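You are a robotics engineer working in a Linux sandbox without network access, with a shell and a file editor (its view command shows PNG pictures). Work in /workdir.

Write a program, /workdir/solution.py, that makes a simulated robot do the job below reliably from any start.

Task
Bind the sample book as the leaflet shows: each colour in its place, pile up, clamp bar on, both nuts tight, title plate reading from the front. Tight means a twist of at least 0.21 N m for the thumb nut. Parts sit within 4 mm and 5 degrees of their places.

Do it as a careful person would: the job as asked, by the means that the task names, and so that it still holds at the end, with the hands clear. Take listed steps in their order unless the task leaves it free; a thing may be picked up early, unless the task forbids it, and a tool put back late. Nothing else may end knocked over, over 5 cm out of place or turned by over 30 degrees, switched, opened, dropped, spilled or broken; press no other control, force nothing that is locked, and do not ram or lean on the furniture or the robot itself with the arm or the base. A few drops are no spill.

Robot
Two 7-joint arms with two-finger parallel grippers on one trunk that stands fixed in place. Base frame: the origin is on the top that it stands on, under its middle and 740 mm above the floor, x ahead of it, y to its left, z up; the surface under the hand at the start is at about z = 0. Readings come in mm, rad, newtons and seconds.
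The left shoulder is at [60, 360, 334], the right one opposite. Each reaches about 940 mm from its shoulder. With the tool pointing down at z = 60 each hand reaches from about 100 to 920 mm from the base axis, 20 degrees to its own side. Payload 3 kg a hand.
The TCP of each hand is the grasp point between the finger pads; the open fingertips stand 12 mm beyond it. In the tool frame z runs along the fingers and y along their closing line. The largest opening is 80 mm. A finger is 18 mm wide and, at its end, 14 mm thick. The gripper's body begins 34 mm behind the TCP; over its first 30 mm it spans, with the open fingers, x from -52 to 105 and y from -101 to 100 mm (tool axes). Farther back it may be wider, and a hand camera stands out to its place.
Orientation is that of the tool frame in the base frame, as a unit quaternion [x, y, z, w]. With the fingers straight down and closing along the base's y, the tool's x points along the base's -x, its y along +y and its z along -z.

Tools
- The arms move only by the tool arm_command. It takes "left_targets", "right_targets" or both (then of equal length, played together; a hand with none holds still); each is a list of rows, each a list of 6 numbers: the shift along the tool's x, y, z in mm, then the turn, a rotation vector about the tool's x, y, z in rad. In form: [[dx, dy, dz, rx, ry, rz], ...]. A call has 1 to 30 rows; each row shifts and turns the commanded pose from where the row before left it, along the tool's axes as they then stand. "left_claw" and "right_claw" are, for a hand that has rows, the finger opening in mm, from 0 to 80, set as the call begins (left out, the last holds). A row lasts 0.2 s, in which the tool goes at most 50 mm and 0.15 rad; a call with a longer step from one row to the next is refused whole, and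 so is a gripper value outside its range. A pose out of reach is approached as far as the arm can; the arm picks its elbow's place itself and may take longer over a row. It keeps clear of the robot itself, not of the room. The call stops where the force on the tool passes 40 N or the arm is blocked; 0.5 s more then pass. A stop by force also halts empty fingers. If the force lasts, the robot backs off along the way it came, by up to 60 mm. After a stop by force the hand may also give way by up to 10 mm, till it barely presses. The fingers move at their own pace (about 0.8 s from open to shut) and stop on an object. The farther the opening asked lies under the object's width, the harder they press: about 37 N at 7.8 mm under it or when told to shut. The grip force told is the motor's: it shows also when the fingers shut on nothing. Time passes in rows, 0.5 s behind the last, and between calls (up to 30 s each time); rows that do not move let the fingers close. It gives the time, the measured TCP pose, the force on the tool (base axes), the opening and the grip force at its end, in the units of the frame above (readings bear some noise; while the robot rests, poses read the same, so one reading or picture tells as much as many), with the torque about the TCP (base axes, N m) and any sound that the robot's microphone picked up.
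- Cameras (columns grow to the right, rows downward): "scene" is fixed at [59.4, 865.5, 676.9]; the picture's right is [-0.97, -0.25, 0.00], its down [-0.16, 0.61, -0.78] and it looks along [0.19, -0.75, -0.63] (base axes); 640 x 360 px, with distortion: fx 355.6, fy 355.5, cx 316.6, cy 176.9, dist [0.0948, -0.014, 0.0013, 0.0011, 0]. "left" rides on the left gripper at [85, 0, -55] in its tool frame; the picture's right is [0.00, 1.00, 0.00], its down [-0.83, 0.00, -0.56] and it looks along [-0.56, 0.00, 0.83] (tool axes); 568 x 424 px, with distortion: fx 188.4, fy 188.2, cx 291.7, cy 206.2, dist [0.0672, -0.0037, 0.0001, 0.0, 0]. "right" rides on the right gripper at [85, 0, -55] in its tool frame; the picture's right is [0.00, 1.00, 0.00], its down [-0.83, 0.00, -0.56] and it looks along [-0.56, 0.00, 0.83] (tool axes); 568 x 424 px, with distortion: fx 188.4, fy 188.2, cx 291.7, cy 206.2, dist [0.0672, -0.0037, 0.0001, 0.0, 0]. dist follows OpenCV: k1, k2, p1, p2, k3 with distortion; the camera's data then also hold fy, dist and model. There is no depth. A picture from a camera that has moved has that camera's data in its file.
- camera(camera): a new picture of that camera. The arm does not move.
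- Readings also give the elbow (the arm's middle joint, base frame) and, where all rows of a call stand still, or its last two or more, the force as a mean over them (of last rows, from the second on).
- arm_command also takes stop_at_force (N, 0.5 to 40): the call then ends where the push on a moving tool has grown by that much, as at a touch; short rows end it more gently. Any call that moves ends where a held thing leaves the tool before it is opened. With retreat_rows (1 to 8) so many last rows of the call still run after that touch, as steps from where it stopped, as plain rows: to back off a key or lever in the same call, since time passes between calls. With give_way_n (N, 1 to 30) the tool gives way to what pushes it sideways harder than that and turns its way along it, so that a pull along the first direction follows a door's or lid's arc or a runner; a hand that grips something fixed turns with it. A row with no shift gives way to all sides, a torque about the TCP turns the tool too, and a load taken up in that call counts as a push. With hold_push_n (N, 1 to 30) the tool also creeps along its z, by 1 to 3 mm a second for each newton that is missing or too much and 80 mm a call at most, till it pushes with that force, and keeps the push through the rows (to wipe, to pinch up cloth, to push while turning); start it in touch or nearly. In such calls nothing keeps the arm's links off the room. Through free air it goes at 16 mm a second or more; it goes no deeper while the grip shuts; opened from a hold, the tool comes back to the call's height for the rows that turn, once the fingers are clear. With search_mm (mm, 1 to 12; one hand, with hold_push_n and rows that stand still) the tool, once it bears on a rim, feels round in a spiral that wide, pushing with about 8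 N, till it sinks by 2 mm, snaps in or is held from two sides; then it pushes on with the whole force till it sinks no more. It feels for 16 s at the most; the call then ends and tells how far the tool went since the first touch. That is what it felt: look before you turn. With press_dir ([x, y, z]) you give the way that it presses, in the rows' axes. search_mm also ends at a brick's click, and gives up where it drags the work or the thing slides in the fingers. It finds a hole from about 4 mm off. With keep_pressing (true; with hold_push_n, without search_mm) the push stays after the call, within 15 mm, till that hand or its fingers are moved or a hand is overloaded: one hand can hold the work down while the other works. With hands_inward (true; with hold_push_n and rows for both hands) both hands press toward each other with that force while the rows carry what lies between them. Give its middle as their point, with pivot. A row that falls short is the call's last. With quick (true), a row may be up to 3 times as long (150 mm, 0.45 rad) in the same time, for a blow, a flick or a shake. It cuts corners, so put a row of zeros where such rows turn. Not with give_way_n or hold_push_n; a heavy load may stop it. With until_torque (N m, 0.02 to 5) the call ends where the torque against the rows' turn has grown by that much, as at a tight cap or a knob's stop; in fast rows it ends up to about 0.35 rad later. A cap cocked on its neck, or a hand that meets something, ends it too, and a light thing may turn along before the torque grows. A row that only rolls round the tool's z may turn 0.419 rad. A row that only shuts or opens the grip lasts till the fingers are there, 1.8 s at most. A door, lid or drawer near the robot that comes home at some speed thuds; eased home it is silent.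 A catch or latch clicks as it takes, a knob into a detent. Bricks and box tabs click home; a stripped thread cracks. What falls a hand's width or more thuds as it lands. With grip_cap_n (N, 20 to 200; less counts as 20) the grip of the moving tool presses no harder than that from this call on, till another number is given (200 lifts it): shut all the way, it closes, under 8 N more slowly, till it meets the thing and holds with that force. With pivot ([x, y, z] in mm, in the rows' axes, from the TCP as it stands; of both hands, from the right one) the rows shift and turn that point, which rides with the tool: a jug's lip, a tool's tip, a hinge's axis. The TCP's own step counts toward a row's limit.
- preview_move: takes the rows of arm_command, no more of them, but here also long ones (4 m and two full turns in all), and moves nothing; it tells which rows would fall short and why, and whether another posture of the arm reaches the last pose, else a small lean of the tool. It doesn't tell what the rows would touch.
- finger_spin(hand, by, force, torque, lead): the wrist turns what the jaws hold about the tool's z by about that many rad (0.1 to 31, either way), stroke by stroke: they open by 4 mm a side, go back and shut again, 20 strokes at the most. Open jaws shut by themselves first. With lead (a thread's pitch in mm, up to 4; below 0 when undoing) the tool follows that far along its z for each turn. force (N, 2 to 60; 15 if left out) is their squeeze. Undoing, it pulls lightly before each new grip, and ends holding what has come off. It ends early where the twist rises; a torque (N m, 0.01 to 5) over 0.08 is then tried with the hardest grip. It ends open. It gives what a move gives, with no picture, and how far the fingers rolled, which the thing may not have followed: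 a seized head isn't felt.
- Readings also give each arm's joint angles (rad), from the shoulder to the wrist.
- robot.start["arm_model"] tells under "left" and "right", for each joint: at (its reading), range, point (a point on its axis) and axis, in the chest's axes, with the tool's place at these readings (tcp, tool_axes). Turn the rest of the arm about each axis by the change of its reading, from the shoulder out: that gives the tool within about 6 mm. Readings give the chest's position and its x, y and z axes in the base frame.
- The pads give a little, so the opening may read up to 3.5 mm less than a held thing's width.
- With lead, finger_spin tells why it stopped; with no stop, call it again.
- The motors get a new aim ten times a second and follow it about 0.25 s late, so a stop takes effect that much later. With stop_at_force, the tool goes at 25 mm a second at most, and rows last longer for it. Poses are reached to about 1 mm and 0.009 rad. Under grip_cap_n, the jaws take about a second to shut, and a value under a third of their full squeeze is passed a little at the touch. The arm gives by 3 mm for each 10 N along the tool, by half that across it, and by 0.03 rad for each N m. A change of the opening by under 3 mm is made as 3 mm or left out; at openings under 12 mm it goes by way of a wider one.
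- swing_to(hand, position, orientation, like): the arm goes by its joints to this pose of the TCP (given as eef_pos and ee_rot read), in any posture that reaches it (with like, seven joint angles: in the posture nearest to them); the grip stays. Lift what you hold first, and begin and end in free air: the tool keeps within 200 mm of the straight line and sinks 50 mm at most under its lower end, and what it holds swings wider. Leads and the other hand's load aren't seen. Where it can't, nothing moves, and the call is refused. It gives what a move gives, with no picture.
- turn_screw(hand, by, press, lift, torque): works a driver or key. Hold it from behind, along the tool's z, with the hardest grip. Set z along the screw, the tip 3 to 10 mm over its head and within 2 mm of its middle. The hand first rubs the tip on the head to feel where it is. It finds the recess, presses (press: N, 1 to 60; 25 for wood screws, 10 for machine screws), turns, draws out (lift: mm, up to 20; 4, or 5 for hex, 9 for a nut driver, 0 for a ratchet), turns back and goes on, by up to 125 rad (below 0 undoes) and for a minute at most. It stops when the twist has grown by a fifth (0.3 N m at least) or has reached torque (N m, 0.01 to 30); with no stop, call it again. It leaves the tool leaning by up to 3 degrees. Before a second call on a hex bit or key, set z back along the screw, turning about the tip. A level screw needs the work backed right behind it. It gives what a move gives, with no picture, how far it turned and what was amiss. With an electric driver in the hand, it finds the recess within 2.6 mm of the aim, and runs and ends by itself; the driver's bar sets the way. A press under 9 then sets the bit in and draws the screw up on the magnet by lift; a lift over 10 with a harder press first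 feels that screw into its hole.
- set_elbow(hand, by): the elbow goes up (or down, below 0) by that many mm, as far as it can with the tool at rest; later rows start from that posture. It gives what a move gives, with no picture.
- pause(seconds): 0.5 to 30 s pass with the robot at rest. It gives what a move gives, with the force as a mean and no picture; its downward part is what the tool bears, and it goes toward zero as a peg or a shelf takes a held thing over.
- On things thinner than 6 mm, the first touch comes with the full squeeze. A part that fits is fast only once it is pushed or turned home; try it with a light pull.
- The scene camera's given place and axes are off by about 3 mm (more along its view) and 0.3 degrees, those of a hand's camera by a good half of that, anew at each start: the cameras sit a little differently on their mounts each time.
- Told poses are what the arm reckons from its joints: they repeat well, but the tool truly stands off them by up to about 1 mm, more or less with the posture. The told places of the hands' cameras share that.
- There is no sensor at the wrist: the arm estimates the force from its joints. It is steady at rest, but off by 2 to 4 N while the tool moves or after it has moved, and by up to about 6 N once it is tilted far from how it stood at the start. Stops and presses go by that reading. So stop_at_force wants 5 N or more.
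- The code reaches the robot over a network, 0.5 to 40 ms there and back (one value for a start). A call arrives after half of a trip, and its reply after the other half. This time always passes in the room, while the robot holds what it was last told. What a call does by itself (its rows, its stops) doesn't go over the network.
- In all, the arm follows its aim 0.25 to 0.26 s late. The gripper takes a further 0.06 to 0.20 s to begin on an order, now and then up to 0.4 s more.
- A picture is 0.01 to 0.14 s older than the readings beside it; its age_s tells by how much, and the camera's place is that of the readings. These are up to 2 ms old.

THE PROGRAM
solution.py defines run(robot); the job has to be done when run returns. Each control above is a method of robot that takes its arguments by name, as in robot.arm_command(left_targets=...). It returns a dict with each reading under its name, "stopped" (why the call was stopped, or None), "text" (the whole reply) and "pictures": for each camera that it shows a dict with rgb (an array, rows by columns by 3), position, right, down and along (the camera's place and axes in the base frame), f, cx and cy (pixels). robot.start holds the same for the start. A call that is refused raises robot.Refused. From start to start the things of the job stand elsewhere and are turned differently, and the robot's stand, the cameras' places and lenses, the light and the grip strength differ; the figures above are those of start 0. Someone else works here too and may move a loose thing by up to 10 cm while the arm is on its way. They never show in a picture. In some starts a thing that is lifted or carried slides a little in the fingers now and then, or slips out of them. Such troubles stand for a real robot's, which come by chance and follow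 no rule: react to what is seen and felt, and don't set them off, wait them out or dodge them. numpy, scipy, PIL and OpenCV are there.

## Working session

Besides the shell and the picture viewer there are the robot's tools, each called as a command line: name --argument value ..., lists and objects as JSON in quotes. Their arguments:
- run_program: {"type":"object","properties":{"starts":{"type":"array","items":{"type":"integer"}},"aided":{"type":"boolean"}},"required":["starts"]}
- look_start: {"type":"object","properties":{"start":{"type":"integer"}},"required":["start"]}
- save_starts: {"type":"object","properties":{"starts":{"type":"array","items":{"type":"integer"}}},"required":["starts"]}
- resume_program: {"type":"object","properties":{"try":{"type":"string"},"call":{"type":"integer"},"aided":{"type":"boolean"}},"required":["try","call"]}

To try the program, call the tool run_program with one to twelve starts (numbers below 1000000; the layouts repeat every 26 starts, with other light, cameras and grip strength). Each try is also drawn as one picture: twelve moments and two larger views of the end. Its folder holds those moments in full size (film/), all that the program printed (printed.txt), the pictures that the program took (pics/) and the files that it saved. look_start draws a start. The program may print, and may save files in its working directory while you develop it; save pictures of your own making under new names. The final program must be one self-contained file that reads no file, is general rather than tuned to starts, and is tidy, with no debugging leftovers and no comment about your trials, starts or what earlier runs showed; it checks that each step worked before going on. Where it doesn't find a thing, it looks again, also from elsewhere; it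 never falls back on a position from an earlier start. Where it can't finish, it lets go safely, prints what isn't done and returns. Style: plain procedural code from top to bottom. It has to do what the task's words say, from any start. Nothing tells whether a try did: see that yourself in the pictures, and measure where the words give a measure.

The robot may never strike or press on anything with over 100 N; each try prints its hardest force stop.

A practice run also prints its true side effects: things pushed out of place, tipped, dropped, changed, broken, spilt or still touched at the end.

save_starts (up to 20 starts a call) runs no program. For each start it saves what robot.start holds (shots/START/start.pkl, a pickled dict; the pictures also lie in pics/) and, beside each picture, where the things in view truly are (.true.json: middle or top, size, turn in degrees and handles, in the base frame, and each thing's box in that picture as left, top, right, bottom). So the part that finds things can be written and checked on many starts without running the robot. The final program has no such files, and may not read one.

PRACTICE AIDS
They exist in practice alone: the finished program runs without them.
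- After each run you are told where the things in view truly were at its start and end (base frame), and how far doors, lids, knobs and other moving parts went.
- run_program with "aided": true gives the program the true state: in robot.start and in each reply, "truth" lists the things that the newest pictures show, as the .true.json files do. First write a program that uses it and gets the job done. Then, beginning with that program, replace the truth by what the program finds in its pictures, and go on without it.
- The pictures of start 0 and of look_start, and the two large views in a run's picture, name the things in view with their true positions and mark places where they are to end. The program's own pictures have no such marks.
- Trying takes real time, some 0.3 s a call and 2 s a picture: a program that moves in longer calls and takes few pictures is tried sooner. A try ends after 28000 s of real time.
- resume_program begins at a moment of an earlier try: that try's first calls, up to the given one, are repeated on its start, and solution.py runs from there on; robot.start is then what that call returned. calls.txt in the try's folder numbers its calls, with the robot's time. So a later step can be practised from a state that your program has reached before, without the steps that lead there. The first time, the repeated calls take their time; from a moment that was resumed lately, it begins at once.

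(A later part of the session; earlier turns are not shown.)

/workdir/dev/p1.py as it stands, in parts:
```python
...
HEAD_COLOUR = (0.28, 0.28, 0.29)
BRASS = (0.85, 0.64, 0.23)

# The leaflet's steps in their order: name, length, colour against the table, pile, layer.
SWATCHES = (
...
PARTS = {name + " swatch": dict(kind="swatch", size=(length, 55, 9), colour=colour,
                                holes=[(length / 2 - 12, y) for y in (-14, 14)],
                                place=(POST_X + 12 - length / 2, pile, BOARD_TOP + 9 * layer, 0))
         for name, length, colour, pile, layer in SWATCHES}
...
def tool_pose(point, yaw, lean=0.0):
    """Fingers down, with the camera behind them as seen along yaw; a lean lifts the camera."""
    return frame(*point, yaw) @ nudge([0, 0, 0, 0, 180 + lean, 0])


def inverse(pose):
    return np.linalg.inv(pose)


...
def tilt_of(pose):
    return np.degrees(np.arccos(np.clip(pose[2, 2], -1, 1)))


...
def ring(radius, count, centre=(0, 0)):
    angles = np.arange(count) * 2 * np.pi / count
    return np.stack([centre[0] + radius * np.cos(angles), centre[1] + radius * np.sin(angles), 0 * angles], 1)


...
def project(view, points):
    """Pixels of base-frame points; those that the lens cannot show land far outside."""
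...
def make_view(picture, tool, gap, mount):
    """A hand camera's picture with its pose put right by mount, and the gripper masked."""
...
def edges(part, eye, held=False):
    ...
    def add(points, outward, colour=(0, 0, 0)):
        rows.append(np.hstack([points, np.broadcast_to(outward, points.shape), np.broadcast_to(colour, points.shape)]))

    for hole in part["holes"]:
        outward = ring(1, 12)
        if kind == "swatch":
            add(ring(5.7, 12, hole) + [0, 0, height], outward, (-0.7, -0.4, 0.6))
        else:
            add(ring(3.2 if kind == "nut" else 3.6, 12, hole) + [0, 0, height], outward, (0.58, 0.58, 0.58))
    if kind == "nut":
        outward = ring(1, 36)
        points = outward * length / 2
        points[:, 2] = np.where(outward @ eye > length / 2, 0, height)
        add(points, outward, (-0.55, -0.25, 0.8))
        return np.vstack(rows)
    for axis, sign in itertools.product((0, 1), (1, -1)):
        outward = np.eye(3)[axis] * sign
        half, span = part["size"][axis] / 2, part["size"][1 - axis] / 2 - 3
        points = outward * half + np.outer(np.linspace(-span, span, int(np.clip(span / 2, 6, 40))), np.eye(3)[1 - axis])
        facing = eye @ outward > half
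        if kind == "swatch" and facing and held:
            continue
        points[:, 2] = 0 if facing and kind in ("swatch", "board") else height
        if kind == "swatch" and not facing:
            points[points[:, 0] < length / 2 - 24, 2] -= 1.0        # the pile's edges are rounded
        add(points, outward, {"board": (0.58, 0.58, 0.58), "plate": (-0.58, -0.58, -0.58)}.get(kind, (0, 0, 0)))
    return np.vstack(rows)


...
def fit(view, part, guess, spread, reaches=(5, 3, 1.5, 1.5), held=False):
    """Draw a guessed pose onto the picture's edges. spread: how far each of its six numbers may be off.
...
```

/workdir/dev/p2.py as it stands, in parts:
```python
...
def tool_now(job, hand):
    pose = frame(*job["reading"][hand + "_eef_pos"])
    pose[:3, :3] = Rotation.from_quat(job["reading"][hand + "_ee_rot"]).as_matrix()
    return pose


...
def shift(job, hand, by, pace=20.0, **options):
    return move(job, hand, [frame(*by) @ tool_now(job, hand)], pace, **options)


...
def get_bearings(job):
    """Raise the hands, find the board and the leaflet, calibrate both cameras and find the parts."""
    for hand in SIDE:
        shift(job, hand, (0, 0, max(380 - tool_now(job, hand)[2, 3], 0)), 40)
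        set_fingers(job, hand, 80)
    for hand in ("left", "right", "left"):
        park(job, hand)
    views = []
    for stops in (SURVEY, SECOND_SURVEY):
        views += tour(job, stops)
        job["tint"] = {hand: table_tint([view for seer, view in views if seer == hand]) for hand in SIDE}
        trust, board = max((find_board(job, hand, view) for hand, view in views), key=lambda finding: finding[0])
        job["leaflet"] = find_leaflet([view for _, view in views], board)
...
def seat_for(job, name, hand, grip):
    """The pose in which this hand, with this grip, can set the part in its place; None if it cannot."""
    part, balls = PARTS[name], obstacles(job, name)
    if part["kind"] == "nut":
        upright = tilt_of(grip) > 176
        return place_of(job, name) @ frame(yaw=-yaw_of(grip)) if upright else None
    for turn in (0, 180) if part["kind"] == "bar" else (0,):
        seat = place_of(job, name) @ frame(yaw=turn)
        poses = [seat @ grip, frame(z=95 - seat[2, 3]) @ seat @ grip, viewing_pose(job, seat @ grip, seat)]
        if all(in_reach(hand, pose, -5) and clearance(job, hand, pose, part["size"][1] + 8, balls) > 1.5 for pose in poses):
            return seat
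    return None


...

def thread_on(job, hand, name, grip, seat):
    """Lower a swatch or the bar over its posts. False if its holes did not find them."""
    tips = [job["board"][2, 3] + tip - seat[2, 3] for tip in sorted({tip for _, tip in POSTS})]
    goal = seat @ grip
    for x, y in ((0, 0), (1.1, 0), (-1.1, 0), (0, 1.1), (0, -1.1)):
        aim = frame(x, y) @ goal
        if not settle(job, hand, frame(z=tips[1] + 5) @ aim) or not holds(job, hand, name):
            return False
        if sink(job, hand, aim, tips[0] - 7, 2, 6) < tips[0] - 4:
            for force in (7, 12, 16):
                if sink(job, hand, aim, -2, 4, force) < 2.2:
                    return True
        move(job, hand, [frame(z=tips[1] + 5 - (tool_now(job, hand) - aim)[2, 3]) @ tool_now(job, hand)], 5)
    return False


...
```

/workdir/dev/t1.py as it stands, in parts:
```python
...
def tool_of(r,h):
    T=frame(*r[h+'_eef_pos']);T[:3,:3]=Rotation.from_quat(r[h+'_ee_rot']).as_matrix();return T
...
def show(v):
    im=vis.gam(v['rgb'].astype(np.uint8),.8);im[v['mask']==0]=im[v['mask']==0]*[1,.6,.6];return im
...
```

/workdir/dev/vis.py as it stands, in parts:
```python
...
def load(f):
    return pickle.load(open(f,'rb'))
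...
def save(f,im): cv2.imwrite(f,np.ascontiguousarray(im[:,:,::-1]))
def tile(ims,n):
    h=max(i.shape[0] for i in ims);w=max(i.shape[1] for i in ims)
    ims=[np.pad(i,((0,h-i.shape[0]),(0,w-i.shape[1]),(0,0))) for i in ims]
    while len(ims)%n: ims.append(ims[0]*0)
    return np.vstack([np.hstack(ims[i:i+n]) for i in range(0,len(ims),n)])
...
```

View /workdir/runs/015_start0/film.png

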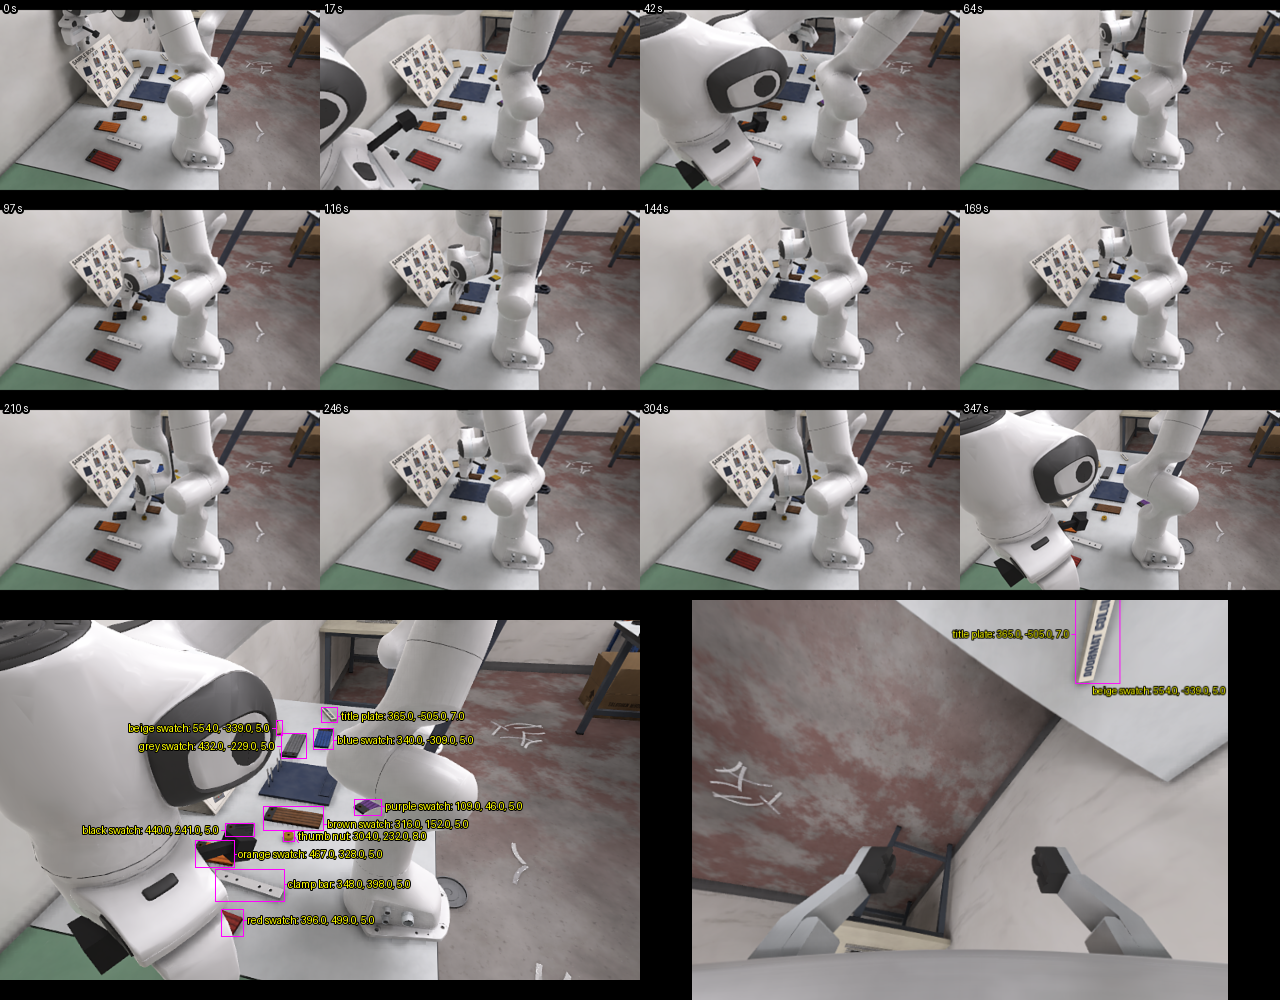

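```bash
cd /workdir; cat dev/t1.py; cat dev/base3.py; ls runs; cat runs/015_start0/printed.txt | head -30
```

```text
import sys,time
from p1 import *
import vis
def tool_of(r,h):
    T=frame(*r[h+'_eef_pos']);T[:3,:3]=Rotation.from_quat(r[h+'_ee_rot']).as_matrix();return T
def getview(f,h,mount=np.eye(4)):
    d=vis.load(f);return make_view(d['pic'],tool_of(d['r'],h),d['r'][h+'_finger_gap'],mount)
def show(v):
    im=vis.gam(v['rgb'].astype(np.uint8),.8);im[v['mask']==0]=im[v['mask']==0]*[1,.6,.6];return im
def tpose(t): return frame(*t['centre'][:2],0,t['yaw']+(90 if 'swatch' in t['name'] or 'board' in t['name'] else 0))
if __name__=='__main__':
    ims=[show(getview(vis.rundir(s)+f,h)) for s,f,h in [(26,'s_left2.pkl','left'),(27,'s_right3.pkl','right'),(28,'c_left0.pkl','left'),(29,'s_right4.pkl','right')]]
    ims+=[show(getview('../runs/011_start1/%s.pkl'%n,'left')) for n in('a','b')]
    vis.save('a.png',vis.tile(ims,3))
import numpy as np, pickle, json, time
from scipy.spatial.transform import Rotation as Rot
S={}
LOG=open('log.txt','w')
def log(*a): print(*a,file=LOG,flush=True)
SH={'left':np.array([60,360.]),'right':np.array([60,-360.])}
def note(r):
    S['r']=r
    return r
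def pose(h):
    r=S['r']
    return np.array(r[h+'_eef_pos'],float), Rot.from_quat(r[h+'_ee_rot']).as_matrix()
def down(yaw=0.,pitch=0.):
    R0=np.diag([-1.,1,-1])
    return Rot.from_euler('z',yaw,degrees=True).as_matrix()@R0@Rot.from_euler('y',pitch,degrees=True).as_matrix()
def rows_through(poses,step=45,turn=0.14):
    rows=[]
    for (p0,R0),(p1,R1) in zip(poses,poses[1:]):
        rv=Rot.from_matrix(R0.T@R1).as_rotvec()
        n=int(max(1,np.ceil(np.linalg.norm(p1-p0)/step),np.ceil(np.linalg.norm(rv)/turn)))
        R=R0
        for i in range(n):
            rows.append(list(R.T@(p1-p0)/n)+list(rv/n))
            R=R@Rot.from_rotvec(rv/n).as_matrix()
    return [[float(x) for x in r] for r in rows]
def wrap(a,lo=-180): return (a-lo)%360+lo
def tocyl(h,p,R):
    d=p[:2]-SH[h];th=np.degrees(np.arctan2(d[1],d[0]))
    y=R[:,1];yaw=np.degrees(np.arctan2(-y[0],y[1]))
    pitch=np.degrees(np.arctan2(R[2,0],-R[2,2]))
    return np.array([np.hypot(*d),th,p[2],wrap(yaw-th,-225 if h=='left' else -135),pitch])
def fromcyl(h,c):
    t=np.radians(c[1])
    return np.array([*(SH[h]+c[0]*np.array([np.cos(t),np.sin(t)])),c[2]]),down(c[1]+c[3],c[4])
def arc(h,c0,c1,n=None):
    d=np.abs(c1-c0)
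    n=n or int(max(1,np.ceil(max(np.linalg.norm([d[0],d[2],np.radians(d[1])*max(c0[0],c1[0])])/44,np.hypot(abs(c1[1]+c1[3]-c0[1]-c0[3]),d[4])/7.8))))
    return [fromcyl(h,c0+(c1-c0)*k/n) for k in range(1,n+1)]
def play(robot,h,poses,step=45,**kw):
    rows=rows_through([pose(h)]+poses,step)
    for i in range(0,len(rows),30):
        r=note(robot.arm_command(**{h+'_targets':rows[i:i+30]},**kw))
        if r['stopped']: break
    p1,R1=pose(h);p,R=poses[-1]
    log('go',h,np.round(p,1),'err',np.round(p1-p,1),np.round(Rot.from_matrix(R1@R.T).as_rotvec(),3),'stop',(r['stopped'] or '')[:70],'q',r[h+'_joint angles'],'F',r[h+'_wrist_force'],'gap',r[h+'_finger_gap'])
    return r
def go(robot,h,p,R,**kw): return play(robot,h,[(np.array(p,float),R)],**kw)
def goc(robot,h,c,**kw): return play(robot,h,arc(h,tocyl(h,*pose(h)),np.array(c,float)),**kw)
def shot(robot,h,name):
    r=robot.camera(camera=h)
    pickle.dump({'pic':r['pictures'][h],'r':{k:v for k,v in S['r'].items() if k!='pictures'},'truth':r.get('truth')},open(name+'.pkl','wb'))
    return r

def things(robot,h,name):
    return [t for t in robot.camera(camera=h)['truth'] if t['name']==name]
def thing(robot,h,name):
    t=things(robot,h,name);return t[0] if t else None
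def rel(robot,h,d,step=45,**kw):
    p,R=pose(h)
    return go(robot,h,p+np.array(d,float),R,step=step,**kw)
def claw(robot,h,g,**kw):
    return note(robot.arm_command(**{h+'_targets':[[0]*6],h+'_claw':g},**kw))
def via(robot,h,p,R,**kw):
    c=tocyl(h,np.array(p,float),R);c0=tocyl(h,*pose(h))
    if c0[2]<105: rel(robot,h,[0,0,110-c0[2]],step=25)
    c1=c.copy();c1[2]=max(c[2],110)
    goc(robot,h,c1,**kw)
    return go(robot,h,p,R,step=25)
def park(robot,h):
    p,R=pose(h);go(robot,h,[p[0],p[1],max(p[2],200)],R)
    goc(robot,h,[400,62*(1 if h=='left' else -1),340,0,0])
def okyaw(h,p,yaw):
    d=np.array(p[:2])-SH[h];psi=wrap(yaw-np.degrees(np.arctan2(d[1],d[0])),-225 if h=='left' else -135)
    return -195<psi*(1 if h=='left' else -1)<105
def pick(robot,h,name,p,yawoff,z,gap,flip=False):
    via(robot,h,[*p[:2],110],down(np.degrees(np.arctan2(p[1]-SH[h][1],p[0]-SH[h][0]))),**{h+'_claw':gap})
    for zz in (110,50):
        t=min(things(robot,h,name),key=lambda t:np.hypot(t['centre'][0]-p[0],t['centre'][1]-p[1]));p=t['centre']
        yaw=t['yaw']+yawoff if yawoff is not None else np.degrees(np.arctan2(p[1]-SH[h][1],p[0]-SH[h][0]))
        f=0 if okyaw(h,p,yaw) else 180
        if zz==110: via(robot,h,[*p[:2],110],down(yaw+f))
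        go(robot,h,[*p[:2],50],down(yaw+f))
    go(robot,h,[*p[:2],z],down(yaw+f),step=10)
    claw(robot,h,0);log('PICK',name,f,S['r'][h+'_finger_gap'],S['r'][h+'_grip_force'])
    shot(robot,h,'grip_'+name.split()[0])
    rel(robot,h,[0,0,110-z],step=20)
    return f
def put(robot,h,name,local,yaw,zh,zin,zend,tag):
    b=S['board']
    via(robot,h,[b['centre'][0]+(10 if abs(wrap(yaw))>90 else -10),b['centre'][1]+local[1],110],down(yaw))
    b=S['board']=thing(robot,h,'sample board')
    shot(robot,h,'view_'+tag)
    a=np.radians(b['yaw']+90);tgt=np.array(b['centre'][:2])+np.array([[np.cos(a),-np.sin(a)],[np.sin(a),np.cos(a)]])@local
    R=down(yaw+b['yaw']+90)
    go(robot,h,[*tgt,110],R);go(robot,h,[*tgt,zh],R,step=10)
    t=min(things(robot,h,name),key=lambda t:np.hypot(*(t['centre'][:2]-tgt)));log(t)
    p=pose(h)[0][:2]+tgt-t['centre'][:2]
    for d in [(0,0),(1.3,0),(-1.3,0),(0,1.3),(0,-1.3),(1.5,1.5),(-1.5,1.5),(1.5,-1.5),(-1.5,-1.5)]:
        go(robot,h,[*(p+d),zh],R,step=5)
        go(robot,h,[*(p+d),zend],R,step=2.5,stop_at_force=7)
        if pose(h)[0][2]<zin: break
        rel(robot,h,[0,0,zh-pose(h)[0][2]],step=5)
    log('PUT',name,d,pose(h)[0],min(things(robot,h,name),key=lambda t:np.hypot(*(t['centre'][:2]-tgt))))
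    shot(robot,h,'seat_'+tag)
def letgo(robot,h,name,g):
    claw(robot,h,g);rel(robot,h,[0,0,115-pose(h)[0][2]],step=20);log('LEFT',things(robot,h,name),thing(robot,h,'sample board'))
def drag(robot,h,name,p,top,dist,lean,push):
    th=np.degrees(np.arctan2(p[1]-SH[h][1],p[0]-SH[h][0]));u=np.array([np.cos(np.radians(th)),np.sin(np.radians(th)),0])
    R=down(th,lean)
    via(robot,h,np.array([*p[:2],110])+u*170,R,**{h+'_claw':0})
    go(robot,h,np.array([*p[:2],top+60])+u*60,R)
    p=min(things(robot,h,name),key=lambda t:np.hypot(t['centre'][0]-p[0],t['centre'][1]-p[1]))['centre']
    c=np.array([*p[:2],top])-R@np.array([-9,0,12])
    go(robot,h,c+[0,0,8],R,step=15)
    go(robot,h,c+[0,0,-4],R,step=1.5,stop_at_force=6)
    shot(robot,h,'drag_'+name.split()[0])
    rel(robot,h,u*dist,step=8,hold_push_n=push,press_dir=[float(v) for v in R.T@[0,0,-1]])
    log('DRAG',p,pose(h)[0],things(robot,h,name))
    rel(robot,h,[0,0,30])
002_start1
004_start1
005_start1
006_start0
006_start2
007_start26
007_start27
007_start28
007_start29
007_start30
007_start31
007_start32
007_start33
007_start34
008_start35
008_start36
008_start37
008_start38
008_start39
008_start40
008_start41
008_start42
008_start43
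009_start44
009_start45
009_start46
009_start47
009_start48
009_start49
009_start50
009_start51
010_start32
011_start1
012_start1
013_start1
014_start1
015_start0
Not done: brown swatch, grey swatch, blue swatch, red swatch, orange swatch, beige swatch, purple swatch, green swatch, yellow swatch, black swatch, clamp bar, first nut, second nut, title plate.
```

```bash
cd /workdir; for r in 011_start1 012_start1 013_start1; do echo $r; ls runs/$r | tr '\n' ' '; sed -n '/^def run/,$p' runs/$r/solution.py | head -50; done | cut -c1-240 | head -120; cat dev/vis.py
```

```text
011_start1
a.pkl b.pkl c.pkl calls.txt d23.pkl d30.pkl d45.pkl d60.pkl d72.pkl d76.pkl d80.pkl d86.pkl d90.pkl d94.pkl film film.png log.txt pics printed.txt solution.py def run(robot):
    note(robot.start)
    h='left'
    for k,s in (('left',1),('right',-1)):
        p,R=pose(k);go(robot,k,[p[0],p[1],380],R);goc(robot,k,[400,50*s,360,0,0])
    goc(robot,h,[400,0,200,0,0])
    t=thing(robot,h,'brown swatch');log(t)
    goto(robot,h,[*t['centre'][:2],100],down(t['yaw']+90))
    t=thing(robot,h,'brown swatch');log(t)
    R=down(t['yaw']+90)
    goto(robot,h,[*t['centre'][:2],60],R)
    t=thing(robot,h,'brown swatch');log(t)
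    R=down(t['yaw']+90)
    goto(robot,h,[*t['centre'][:2],60],R)
    goto(robot,h,[*t['centre'][:2],14.5],R,step=10)
    still(robot,h,1,left_claw=0)
    shot(robot,h,'a')
    goto(robot,h,[*t['centre'][:2],105],R,step=20)
    x,y=430-68,85-43
    goto(robot,h,[x-25,y,100],down(0),step=30)
    shot(robot,h,'b')
    goto(robot,h,[x,y,100],down(0),step=10)
    shot(robot,h,'c');log(thing(robot,h,'brown swatch'))
    for z in [94,90,86,80,76,72,60,45,30,23]:
        r=goto(robot,h,[x,y,z],down(0),step=1.5,stop_at_force=6)
        shot(robot,h,'d%d'%z);log(thing(robot,h,'brown swatch'))
        if r['stopped']: break
    log(r['text'])
012_start1
calls.txt film film.png log.txt pics printed.txt solution.py def run(robot):
    note(robot.start);h='left'
    still(robot,h)
    x,y=363,41
    for dx,dy in [(0,0),(1,0),(-1,0),(0,1),(0,-1),(2,0),(-2,0),(0,2),(0,-2),(3,0),(-3,0),(0,3),(0,-3),(4,0),(-4,0)]:
        log('--',dx,dy)
        goto(robot,h,[x+dx,y+dy,98],down(0),step=5)
        t=thing(robot,h,'brown swatch');log(t['centre'],t['tilt'])
        r=goto(robot,h,[x+dx,y+dy,65],down(0),step=2,stop_at_force=6)
        t=thing(robot,h,'brown swatch');log(t['centre'],t['tilt'],pose(h)[0])
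        goto(robot,h,[x+dx,y+dy,98],down(0),step=5)
013_start1
calls.txt drag_purple.pkl drag_thumb.pkl film film.png log.txt pics printed.txt solution.py def run(robot):
    note(robot.start)
    for k,s in (('left',1),('right',-1)):
        p,R=pose(k);go(robot,k,[p[0],p[1],380],R);goc(robot,k,[400,62*s,360,0,0])
    S['board']={'centre':[340,85,0],'yaw':-90}
    drag(robot,'left','purple swatch',[179,238],9,150,32,8)
    drag(robot,'left','thumb nut',[311,374],15,40,20,8)
    park(robot,'left')
    drag(robot,'right','thumb nut',[307,-309],15,40,20,8)
import numpy as np, cv2, pickle, json
def load(f):
    return pickle.load(open(f,'rb'))
def loadpng(f):
    p=json.load(open(f.replace('.png','.json')))
    p={k:(np.array(v) if isinstance(v,list) else v) for k,v in p.items()}
    p['rgb']=cv2.imread(f)[:,:,::-1].copy(); return p
def proj(p,X):
    X=np.asarray(X,float)
    d=X-p['position']
    z=d@p['along'];x=d@p['right']/z;y=d@p['down']/z
    k1,k2,p1,p2,k3=p['dist'];r2=x*x+y*y
    k=1+k1*r2+k2*r2*r2+k3*r2**3
    xd=x*k+2*p1*x*y+p2*(r2+2*x*x);yd=y*k+p1*(r2+2*y*y)+2*p2*x*y
    u=np.stack([p['f']*xd+p['cx'],p['fy']*yd+p['cy']],-1)
    u[(z<=0)|(r2>6)]=-1000
    return u
def rect(p,o,ex,ey,w,h,s):
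    gx,gy=np.meshgrid(np.arange(int(w*s))/s,np.arange(int(h*s))/s)
    X=np.array(o,float)+gx[...,None]*np.array(ex)+gy[...,None]*np.array(ey)
    u=proj(p,X).astype(np.float32)
    return cv2.remap(p['rgb'],u[...,0],u[...,1],cv2.INTER_CUBIC)
def save(f,im): cv2.imwrite(f,np.ascontiguousarray(im[:,:,::-1]))
def tile(ims,n):
    h=max(i.shape[0] for i in ims);w=max(i.shape[1] for i in ims)
    ims=[np.pad(i,((0,h-i.shape[0]),(0,w-i.shape[1]),(0,0))) for i in ims]
    while len(ims)%n: ims.append(ims[0]*0)
    return np.vstack([np.hstack(ims[i:i+n]) for i in range(0,len(ims),n)])
def grid(im,s,step=10,x0=0,y0=0,sx=1,sy=1,lab=2):
    im=im.copy();h,w=im.shape[:2];ov=im.copy()
    for k,i in enumerate(np.arange(0,w/s,step)):
        cv2.line(ov,(int(i*s),0),(int(i*s),h),(0,255,0),1)
        if k%lab==0: cv2.putText(im,str(int(x0+sx*i)),(int(i*s)+1,10),0,0.35,(255,255,0)); cv2.putText(ov,str(int(x0+sx*i)),(int(i*s)+1,10),0,0.35,(255,255,0))
    for k,i in enumerate(np.arange(0,h/s,step)):
        cv2.line(ov,(0,int(i*s)),(w,int(i*s)),(0,255,0),1)
        if k%lab==0: cv2.putText(im,str(int(y0+sy*i)),(1,int(i*s)+10),0,0.35,(255,255,0)); cv2.putText(ov,str(int(y0+sy*i)),(1,int(i*s)+10),0,0.35,(255,255,0))
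    return cv2.addWeighted(im,0.8,ov,0.2,0)
def gam(im,g=0.6): return (255*(im/255.)**g).astype(np.uint8)
def top(p,xc,yc,w,h,z,s,step=10):
    im=rect(p,[xc+h/2,yc+w/2,z],[0,-1,0],[-1,0,0],w,h,s)
    return grid(gam(im),s,step,-w/2,h/2,1,-1)
import glob
def rundir(s): return sorted(glob.glob(f'/workdir/runs/00[789]_start{s}'))[0]+'/'
def truth(s): return json.load(open(rundir(s)+'truth.json'))
def truth(s): return {k:t for k,t in json.load(open(rundir(s)+'truth.json')).items() if any(w in k for w in ['swatch','nut','bar','plate','board','leaflet'])}
```

```bash
cd /workdir/dev; cat > t4.py <<'E'
import sys,pickle
from p1 import *
import vis
from t1 import show,tool_of
def lv(run,n):
    d=pickle.load(open('../runs/%s/v%04d.pkl'%(run,n),'rb'));h=d['hand']
    return make_view(d['pic'],tool_of(d['r'],h),d['r'][h+'_finger_gap'],d['job']['mount'][h]),d
def draw(im,v,pts,col=(0,255,0),k=1):
    for u in project(v,pts): cv2.circle(im,(int(round((u[0]+.5)*k-.5)),int(round((u[1]+.5)*k-.5))),1,col,-1)
if __name__=='__main__':
    run=sys.argv[1];ims=[]
    for n in sys.argv[2:]:
        v,d=lv(run,int(n));ims.append(show(v))
    vis.save('a.png',vis.tile(ims,2))
E
python3 t4.py 015_start0 76 96 274 296
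```

```text
(no output)
```

View /workdir/dev/a.png

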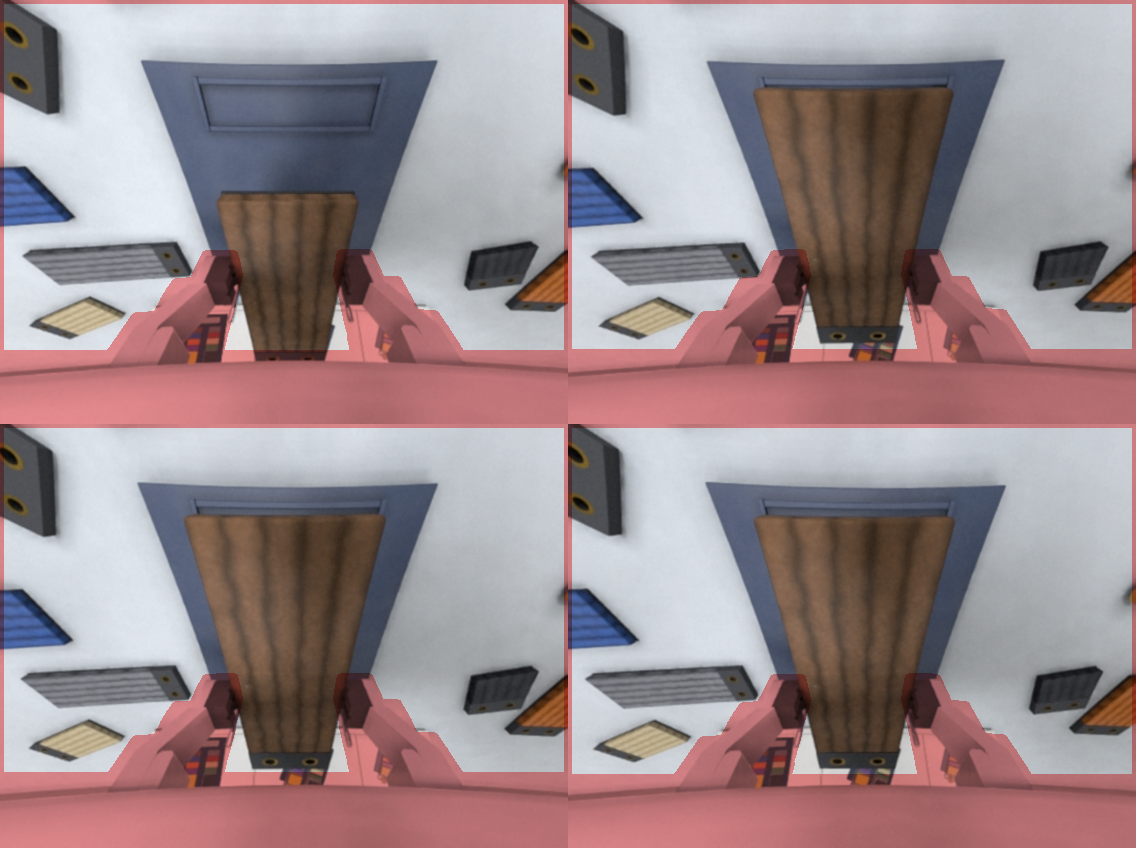

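```bash
cd /workdir; cut -c1-150 runs/011_start1/log.txt | sed -n 8,45p; grep -A5 -e "^--" runs/012_start1/log.txt | grep -v "^go" | cut -c1-120 | paste - - - | head -20
```

```text
{'name': 'brown swatch', 'centre': [395.0, 247.0, 5.0], 'size': [56.0, 160.0, 9.0], 'yaw': -85.0, 'tilt': 0, 'foot_top_z': [0.0, 9.0]}
goto left [395. 247.  60.] err [0.2 1.4 0.3] [ 0.     0.    -0.001] stop None F [0.4, 0.7, 1.0] T [-0.15, -0.01, -0.01] gap 80.0 0.0 clk 13.4
{'name': 'brown swatch', 'centre': [395.0, 247.0, 5.0], 'size': [56.0, 160.0, 9.0], 'yaw': -85.0, 'tilt': 0, 'foot_top_z': [0.0, 9.0]}
goto left [395. 247.  60.] err [0.4 1.4 0.1] [ 0.    -0.002 -0.001] stop None F [0.5, 1.0, 0.8] T [-0.19, -0.02, -0.02] gap 80.0 0.0 clk 14.2
goto left [395.  247.   14.5] err [ 0.9  1.4 -0.2] [ 0.    -0.002 -0.003] stop None F [-0.2, -0.3, 0.9] T [0.02, 0.06, -0.02] gap 80.0 0.0 clk 15.7
goto left [395. 247. 105.] err [ 0.3  1.2 -0.1] [ 0.    -0.002 -0.003] stop None F [0.3, -0.5, -0.6] T [0.01, 0.05, -0.06] gap 55.0 45.1 clk 18.8
goto left [337.  42. 100.] err [-0.4  1.1 -0.6] [ 0.008 -0.006  0.   ] stop None F [0.1, 0.4, 0.1] T [-0.06, 0.08, -0.11] gap 55.0 44.8 clk 20.9
goto left [362.  42. 100.] err [ 0.   1.1 -1.6] [ 0.006 -0.006  0.   ] stop None F [-0.2, 0.5, 0.5] T [-0.04, 0.14, -0.04] gap 55.0 44.4 clk 22.1
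{'name': 'brown swatch', 'centre': [361.0, 43.0, 89.0], 'size': [56.0, 160.0, 9.0], 'yaw': -90.0, 'tilt': 0, 'foot_top_z': [84.0, 94.0]}
goto left [362.  42.  94.] err [-0.2  0.9 -1.2] [ 0.006 -0.006  0.   ] stop None F [0.5, 0.5, 2.2] T [0.0, 0.14, -0.04] gap 55.0 44.8 clk 23.4
{'name': 'brown swatch', 'centre': [360.0, 43.0, 83.0], 'size': [56.0, 160.0, 9.0], 'yaw': -90.0, 'tilt': 0, 'foot_top_z': [78.0, 88.0]}
goto left [362.  42.  90.] err [-0.1  0.8 -0.9] [ 0.006 -0.006  0.   ] stop None F [0.0, -0.2, 2.7] T [0.01, 0.13, -0.11] gap 55.0 45.1 clk 24.6
{'name': 'brown swatch', 'centre': [361.0, 43.0, 79.0], 'size': [56.0, 160.0, 9.0], 'yaw': -90.0, 'tilt': 0, 'foot_top_z': [74.0, 84.0]}
goto left [362.  42.  86.] err [-0.2  0.6 -0.9] [ 0.006 -0.006  0.002] stop None F [0.1, 0.5, 1.9] T [0.03, 0.09, -0.06] gap 55.0 44.5 clk 25.7
{'name': 'brown swatch', 'centre': [361.0, 43.0, 75.0], 'size': [56.0, 160.0, 9.0], 'yaw': -90.0, 'tilt': 0, 'foot_top_z': [70.0, 80.0]}
goto left [362.  42.  80.] err [-0.2  0.5 -0.4] [ 0.006 -0.006  0.   ] stop None F [1.3, 0.5, 0.8] T [-0.01, 0.27, -0.04] gap 55.0 44.7 clk 27.1
{'name': 'brown swatch', 'centre': [361.0, 43.0, 70.0], 'size': [56.0, 160.0, 9.0], 'yaw': -90.0, 'tilt': 0, 'foot_top_z': [65.0, 75.0]}
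goto left [362.  42.  76.] err [-0.1  0.7 -0.8] [ 0.006 -0.006  0.   ] stop None F [0.6, -0.4, 1.5] T [0.05, 0.21, -0.06] gap 55.0 45.1 clk 28.2
{'name': 'brown swatch', 'centre': [361.0, 43.0, 65.0], 'size': [56.0, 160.0, 9.0], 'yaw': -90.0, 'tilt': 0, 'foot_top_z': [60.0, 70.0]}
goto left [362.  42.  72.] err [0.  0.4 0. ] [ 0.006 -0.006  0.   ] stop None F [0.3, -0.4, 1.9] T [-0.01, 0.15, -0.06] gap 55.0 44.7 clk 29.4
{'name': 'brown swatch', 'centre': [361.0, 42.0, 62.0], 'size': [56.0, 160.0, 9.0], 'yaw': -90.0, 'tilt': 0, 'foot_top_z': [57.0, 67.0]}
goto left [362.  42.  60.] err [ 0.2  0.7 -0.2] [ 0.006 -0.006  0.   ] stop None F [0.7, 0.3, 0.2] T [-0.12, 0.17, 0.0] gap 55.0 45.3 clk 31.5
{'name': 'brown swatch', 'centre': [361.0, 43.0, 50.0], 'size': [56.0, 160.0, 9.0], 'yaw': -90.0, 'tilt': 0, 'foot_top_z': [45.0, 55.0]}
goto left [362.  42.  45.] err [ 0.1  0.9 -0.6] [ 0.006 -0.006  0.   ] stop None F [-0.1, 1.0, 0.8] T [-0.15, 0.07, -0.06] gap 55.0 45.0 clk 34.1
{'name': 'brown swatch', 'centre': [361.0, 43.0, 34.0], 'size': [56.0, 160.0, 9.0], 'yaw': -90.0, 'tilt': 0, 'foot_top_z': [29.0, 39.0]}
goto left [362.  42.  30.] err [0.1 0.9 0.1] [ 0.006 -0.006  0.   ] stop None F [0.6, 0.8, 1.7] T [-0.22, 0.06, -0.05] gap 55.0 45.3 clk 36.6
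{'name': 'brown swatch', 'centre': [361.0, 43.0, 20.0], 'size': [56.0, 160.0, 9.0], 'yaw': -90.0, 'tilt': 0, 'foot_top_z': [15.0, 25.0]}
goto left [362.  42.  23.] err [-0.1  0.9  2.4] [ 0.006 -0.002  0.   ] stop stopped in row 5 (left hand): the force on the tool changed by as much as 
{'name': 'brown swatch', 'centre': [361.0, 43.0, 16.0], 'size': [56.0, 160.0, 9.0], 'yaw': -90.0, 'tilt': 0, 'foot_top_z': [11.0, 20.0]}
clock: 38.2
left_eef_pos: [361.9, 42.9, 25.4]
left_ee_rot: [0.0, 1.0, 0.003, 0.001]
left_wrist_force: [1.5, -0.4, 2.6]
left_ft_torque: [-0.03, 0.28, -0.03]
left_finger_gap: 55.0
left_grip_force: 45.0
left_joint angles: [0.557, 0.405, 0.182, 2.546, -0.374, 0.211, 1.091]
left_elbow: [221.0, 241.9, 592.2]
-- 0 0	[362.0, 41.0, 88.0] 0	[362.0, 40.0, 83.0] 0 [363.3  40.3  92.9]
-- 1 0	[362.0, 42.0, 88.0] 1	[363.0, 41.0, 83.0] 0 [364.2  41.3  93.2]
-- -1 0	[360.0, 41.0, 88.0] 0	[361.0, 41.0, 56.0] 0 [362.   41.2  65.5]
-- 0 1	[361.0, 43.0, 89.0] 0	[361.0, 43.0, 56.0] 0 [362.7  42.7  66. ]
-- 0 -1	[361.0, 40.0, 90.0] 0	[362.0, 41.0, 81.0] 0 [362.9  41.1  91.4]
-- 2 0	[364.0, 41.0, 88.0] 0	[364.0, 40.0, 83.0] 1 [365.3  40.7  92.4]
-- -2 0	[359.0, 41.0, 88.0] 0	[360.0, 41.0, 82.0] 0 [361.1  40.6  92. ]
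-- 0 2	[361.0, 43.0, 89.0] 0	[361.0, 43.0, 57.0] 0 [362.7  42.9  66.2]
-- 0 -2	[361.0, 39.0, 90.0] 0	[361.0, 39.0, 83.0] 0 [362.4  38.8  92.4]
-- 3 0	[365.0, 42.0, 88.0] 0	[365.0, 42.0, 83.0] 0 [366.3  41.7  92.6]
-- -3 0	[359.0, 40.0, 88.0] 0	[359.0, 41.0, 82.0] 0 [360.5  40.6  92.3]
-- 0 3	[361.0, 43.0, 88.0] 0	[361.0, 44.0, 56.0] 0 [362.3  44.1  66.1]
-- 0 -3	[361.0, 38.0, 89.0] 0	[362.0, 38.0, 83.0] 0 [363.4  37.7  92.8]
-- 4 0	[364.0, 41.0, 88.0] 0	[365.0, 41.0, 83.0] 0 [366.5  41.3  92.5]
-- -4 0	[357.0, 41.0, 87.0] 0	[357.0, 41.0, 83.0] 0 [358.6  41.2  92.4]
```

```bash
cd /workdir; grep -A4 "pic 274\|pic 296" runs/015_start0/log.txt | cut -c1-170; cd dev; cat > t5.py <<'E'
from t4 import *
run=sys.argv[1];ims=[]
for n,name in [(86,'brown swatch'),(96,'brown swatch'),(76,'brown swatch')]:
    v,d=lv(run,n);t=[t for t in d['truth'] if t['name']==name][0]
    T=v['tool']
    print(t,T[:3,3])
    z=t['foot_top_z'][0]
    p=dict(d['pic']);p['position']=v['pose'][:3,3];p['right'],p['down'],p['along']=v['pose'][:3,:3].T
    zz=9 if n==86 else T[2,3]-14.3+9
    ims.append(vis.top(p,t['centre'][0],t['centre'][1],80,190,zz,5))
vis.save('a.png',vis.tile(ims,3))
E
python3 t5.py 015_start0
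```

```text
  pic 274 left [319.8 -13.6 111.6 y0.3 t-0.3]
  fit brown swatch ([318.5 -13.0 98.7 y0.5 t0.1],0.88) from [319.7 -13.4 97.8 y0.5 t0.3] truth (320.00,-14.00,103.00) -90.00 0
  fit sample board ([340.5 -14.0 0.1 y0.2 t0.1],1.00) from [340.3 -14.0 0.0 y0.2 t0.0] truth (340.00,-15.00,39.00) -90.00 0
  line_up left brown swatch [0.2 -0.2 13.8 y-0.2 t-0.1] -> None
  >lay_down left brown swatch [0.2 -0.2 13.8 y-0.2 t-0.1] #274
--
  pic 296 left [319.3 -14.4 111.6 y0.6 t-0.3]
  fit brown swatch ([318.6 -13.7 98.1 y0.5 t0.6],0.96) from [319.7 -14.7 97.9 y0.4 t0.5] truth (320.00,-15.00,102.00) -90.00 0
  fit sample board ([340.4 -13.7 -0.2 y0.2 t0.0],1.00) from [340.5 -14.0 0.0 y0.2 t0.0] truth (340.00,-15.00,39.00) -90.00 0
  line_up left brown swatch [-0.4 0.4 13.7 y0.2 t-0.2] -> None
  >lay_down left brown swatch [-0.4 0.4 13.7 y0.2 t-0.2] #296
{'name': 'brown swatch', 'centre': [314.0, 152.0, 5.0], 'size': [56.0, 160.0, 9.0], 'yaw': 90.0, 'tilt': 0, 'foot_top_z': [0.0, 9.0]} [316.6 152.1  84.5]
{'name': 'brown swatch', 'centre': [319.0, -14.0, 102.0], 'size': [56.0, 160.0, 9.0], 'yaw': -90.0, 'tilt': 0, 'foot_top_z': [97.0, 106.0]} [319.6 -14.2 112. ]
{'name': 'brown swatch', 'centre': [355.0, -15.0, 103.0], 'size': [56.0, 160.0, 9.0], 'yaw': -90.0, 'tilt': 0, 'foot_top_z': [98.0, 108.0]} [319.8 -15.3 112.8]
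```

View /workdir/dev/a.png

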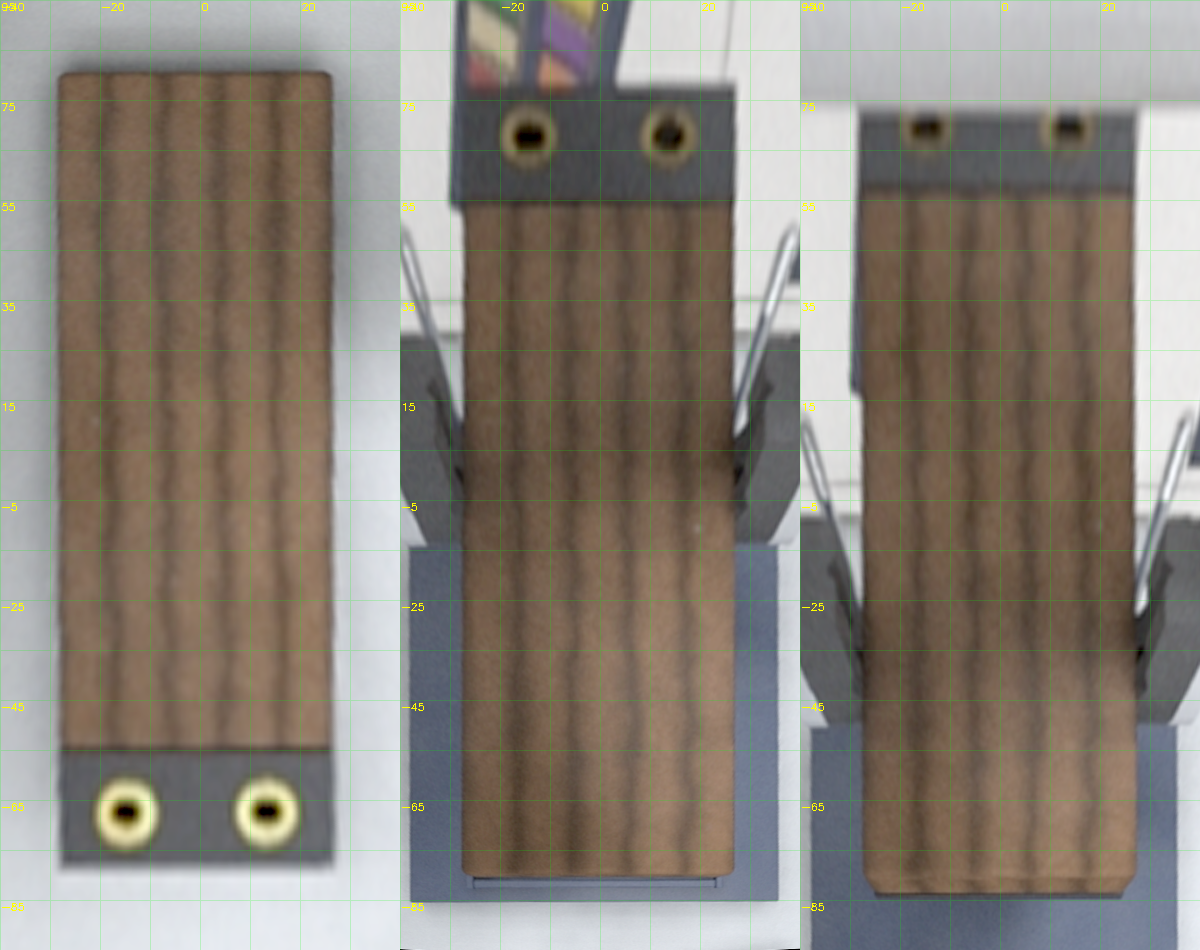

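```bash
cd /workdir/dev; python3 - <<'E'
s=open('p1.py').read()
old=s[s.index("        facing = eye @ outward > half\n"):s.index("    return np.vstack(rows)\n\n\ndef find_edges")]
new='''        facing = eye @ outward > half
        points[:, 2] = 0 if facing and kind in ("swatch", "board") else height
        colour = {"board": BRIGHTER, "plate": -BRIGHTER}.get(kind, 0 * BRIGHTER)
        if kind == "swatch" and not facing:
            points[:, 2] -= np.where(points[:, 0] < length / 2 - 24, 1.3, 0.4)      # rounded pile, sunk head
        elif kind == "swatch" and held:
            colour = BRIGHTER                                                       # its backing is black
        add(points, outward, colour)
'''
s=s.replace(old,new)
s=s.replace("outward, (0.58, 0.58, 0.58))\n    if kind","outward, BRIGHTER)\n    if kind")
s=s.replace("BRASS = (0.85, 0.64, 0.23)\n","BRASS = (0.85, 0.64, 0.23)\nBRIGHTER = np.full(3, 0.58)\n")
open('p1.py','w').write(s)
s=open('p2.py').read()
s=s.replace('''part["size"][1] + 8, balls) > 1.5 for''','''part["size"][1] + 8, balls) > 0.3 for''')
s=s.replace("    for x, y in ((0, 0), (1.1, 0), (-1.1, 0), (0, 1.1), (0, -1.1)):\n","    for x, y, _ in TRIES:\n")
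s=s.replace("def thread_on(","TRIES = np.vstack([np.zeros((1, 3)), ring(1.4, 6)[[0, 3, 1, 4, 2, 5]], ring(2.7, 12)[[0, 6, 1, 7, 11, 5, 2, 8, 10, 4, 3, 9]]])\n\n\ndef thread_on(")
s=s.replace('''        shift(job, hand, (0, 0, max(380 - tool_now(job, hand)[2, 3], 0)), 40)
''','''        x, _, z = tool_now(job, hand)[:3, 3]
        shift(job, hand, (0, 0, max(380 - z, 0)), 40)
        shift(job, hand, (min(520 - x, 0), 0, 0), 40)
''')
open('p2.py','w').write(s)
E
cat > t6.py <<'E'
from t4 import *
run=sys.argv[1]
for n,al in [(76,-34.5),(96,0),(124,0),(148,0),(188,0),(209,0),(233,0),(274,0),(296,0)]:
    v,d=lv(run,n);t=[t for t in d['truth'] if t['name']=='brown swatch'][0]
    g=v['tool']@inverse(tool_pose((al,0,14),0))
    p,q=fit(v,PARTS['brown swatch'],g,(6, 1.5, 2.5, 0.5, 3, 1.5), (7, 3, 1.5, 1.5), True)
    print(n,np.round(p[:3,3]+[0,0,4.5]-t['centre'],1),round(tilt_of(p),1),q)
E
python3 t6.py 015_start0; python3 - <<'E'
import pickle,glob
for f in sorted(glob.glob('/workdir/shots/*/start.pkl'),key=lambda f:int(f.split('/')[-2]))[:26]:
    s=pickle.load(open(f,'rb'));print(f.split('/')[-2],s['left_eef_pos'],s['right_eef_pos'],end=' | ')
E
```

```text
76 [-0.3  0.4  1.2] 0.2 0.8936170212765957
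96 [-0.8  0.4  0.8] 0.3 0.971830985915493
124 [-0.3  0.8  0.5] 0.1 0.9166666666666666
148 [-1.2  0.7  0.7] 0.5 0.9154929577464789
188 [-1.1  0.8  1. ] 0.3 0.9722222222222222
209 [-1.2  0.8  0.6] 0.9 0.971830985915493
233 [-1.7  1.1  0.9] 0.5 0.9014084507042254
274 [-0.3  1.   0.3] 0.1 0.8333333333333334
296 [-2.3  1.4  0.9] 0.6 0.9436619718309859
0 [690.3, 50.5, 295.0] [420.6, -354.4, 273.0] | 1 [597.5, 246.4, 237.6] [599.7, -260.3, 325.0] | 2 [467.4, 425.2, 339.7] [556.6, -128.1, 287.9] | 3 [656.3, 25.4, 282.1] [462.8, -317.8, 245.9] | 4 [640.7, -17.6, 276.9] [463.4, -434.2, 299.2] | 5 [617.4, 164.2, 247.2] [604.4, -254.8, 346.8] | 6 [515.3, 217.3, 249.6] [613.5, -240.8, 284.4] | 7 [607.1, 101.9, 346.3] [505.0, -367.9, 304.2] | 8 [516.1, 463.2, 327.0] [625.4, 29.8, 332.9] | 9 [622.3, 219.4, 308.0] [489.4, -279.6, 272.8] | 10 [577.5, -48.5, 335.2] [455.6, -512.5, 347.1] | 11 [568.1, 71.4, 274.1] [482.6, -379.0, 276.4] | 12 [539.1, -2.2, 287.6] [458.3, -480.0, 311.6] | 13 [551.6, -94.0, 312.2] [432.3, -495.8, 287.9] | 14 [592.7, -105.2, 299.7] [393.2, -545.3, 277.6] | 15 [567.4, 230.8, 344.4] [524.7, -243.3, 310.0] | 16 [569.9, 294.9, 322.7] [571.8, -211.3, 269.9] | 17 [590.7, 320.0, 241.1] [553.6, -244.9, 255.4] | 18 [548.9, 409.2, 304.5] [663.7, -84.9, 278.6] | 19 [551.7, -93.5, 341.0] [336.0, -507.5, 300.4] | 20 [578.7, 182.1, 289.9] [460.6, -257.5, 317.3] | 21 [565.4, 333.5, 270.1] [613.0, -164.1, 258.9] | 22 [636.3, 266.0, 255.5] [522.6, -164.6, 278.4] | 23 [632.9, 226.1, 241.7] [492.7, -203.3, 291.9] | 24 [500.4, 251.5, 273.4] [550.5, -198.9, 261.0] | 25 [500.5, 442.4, 333.3] [525.0, -44.8, 317.6] | 
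```

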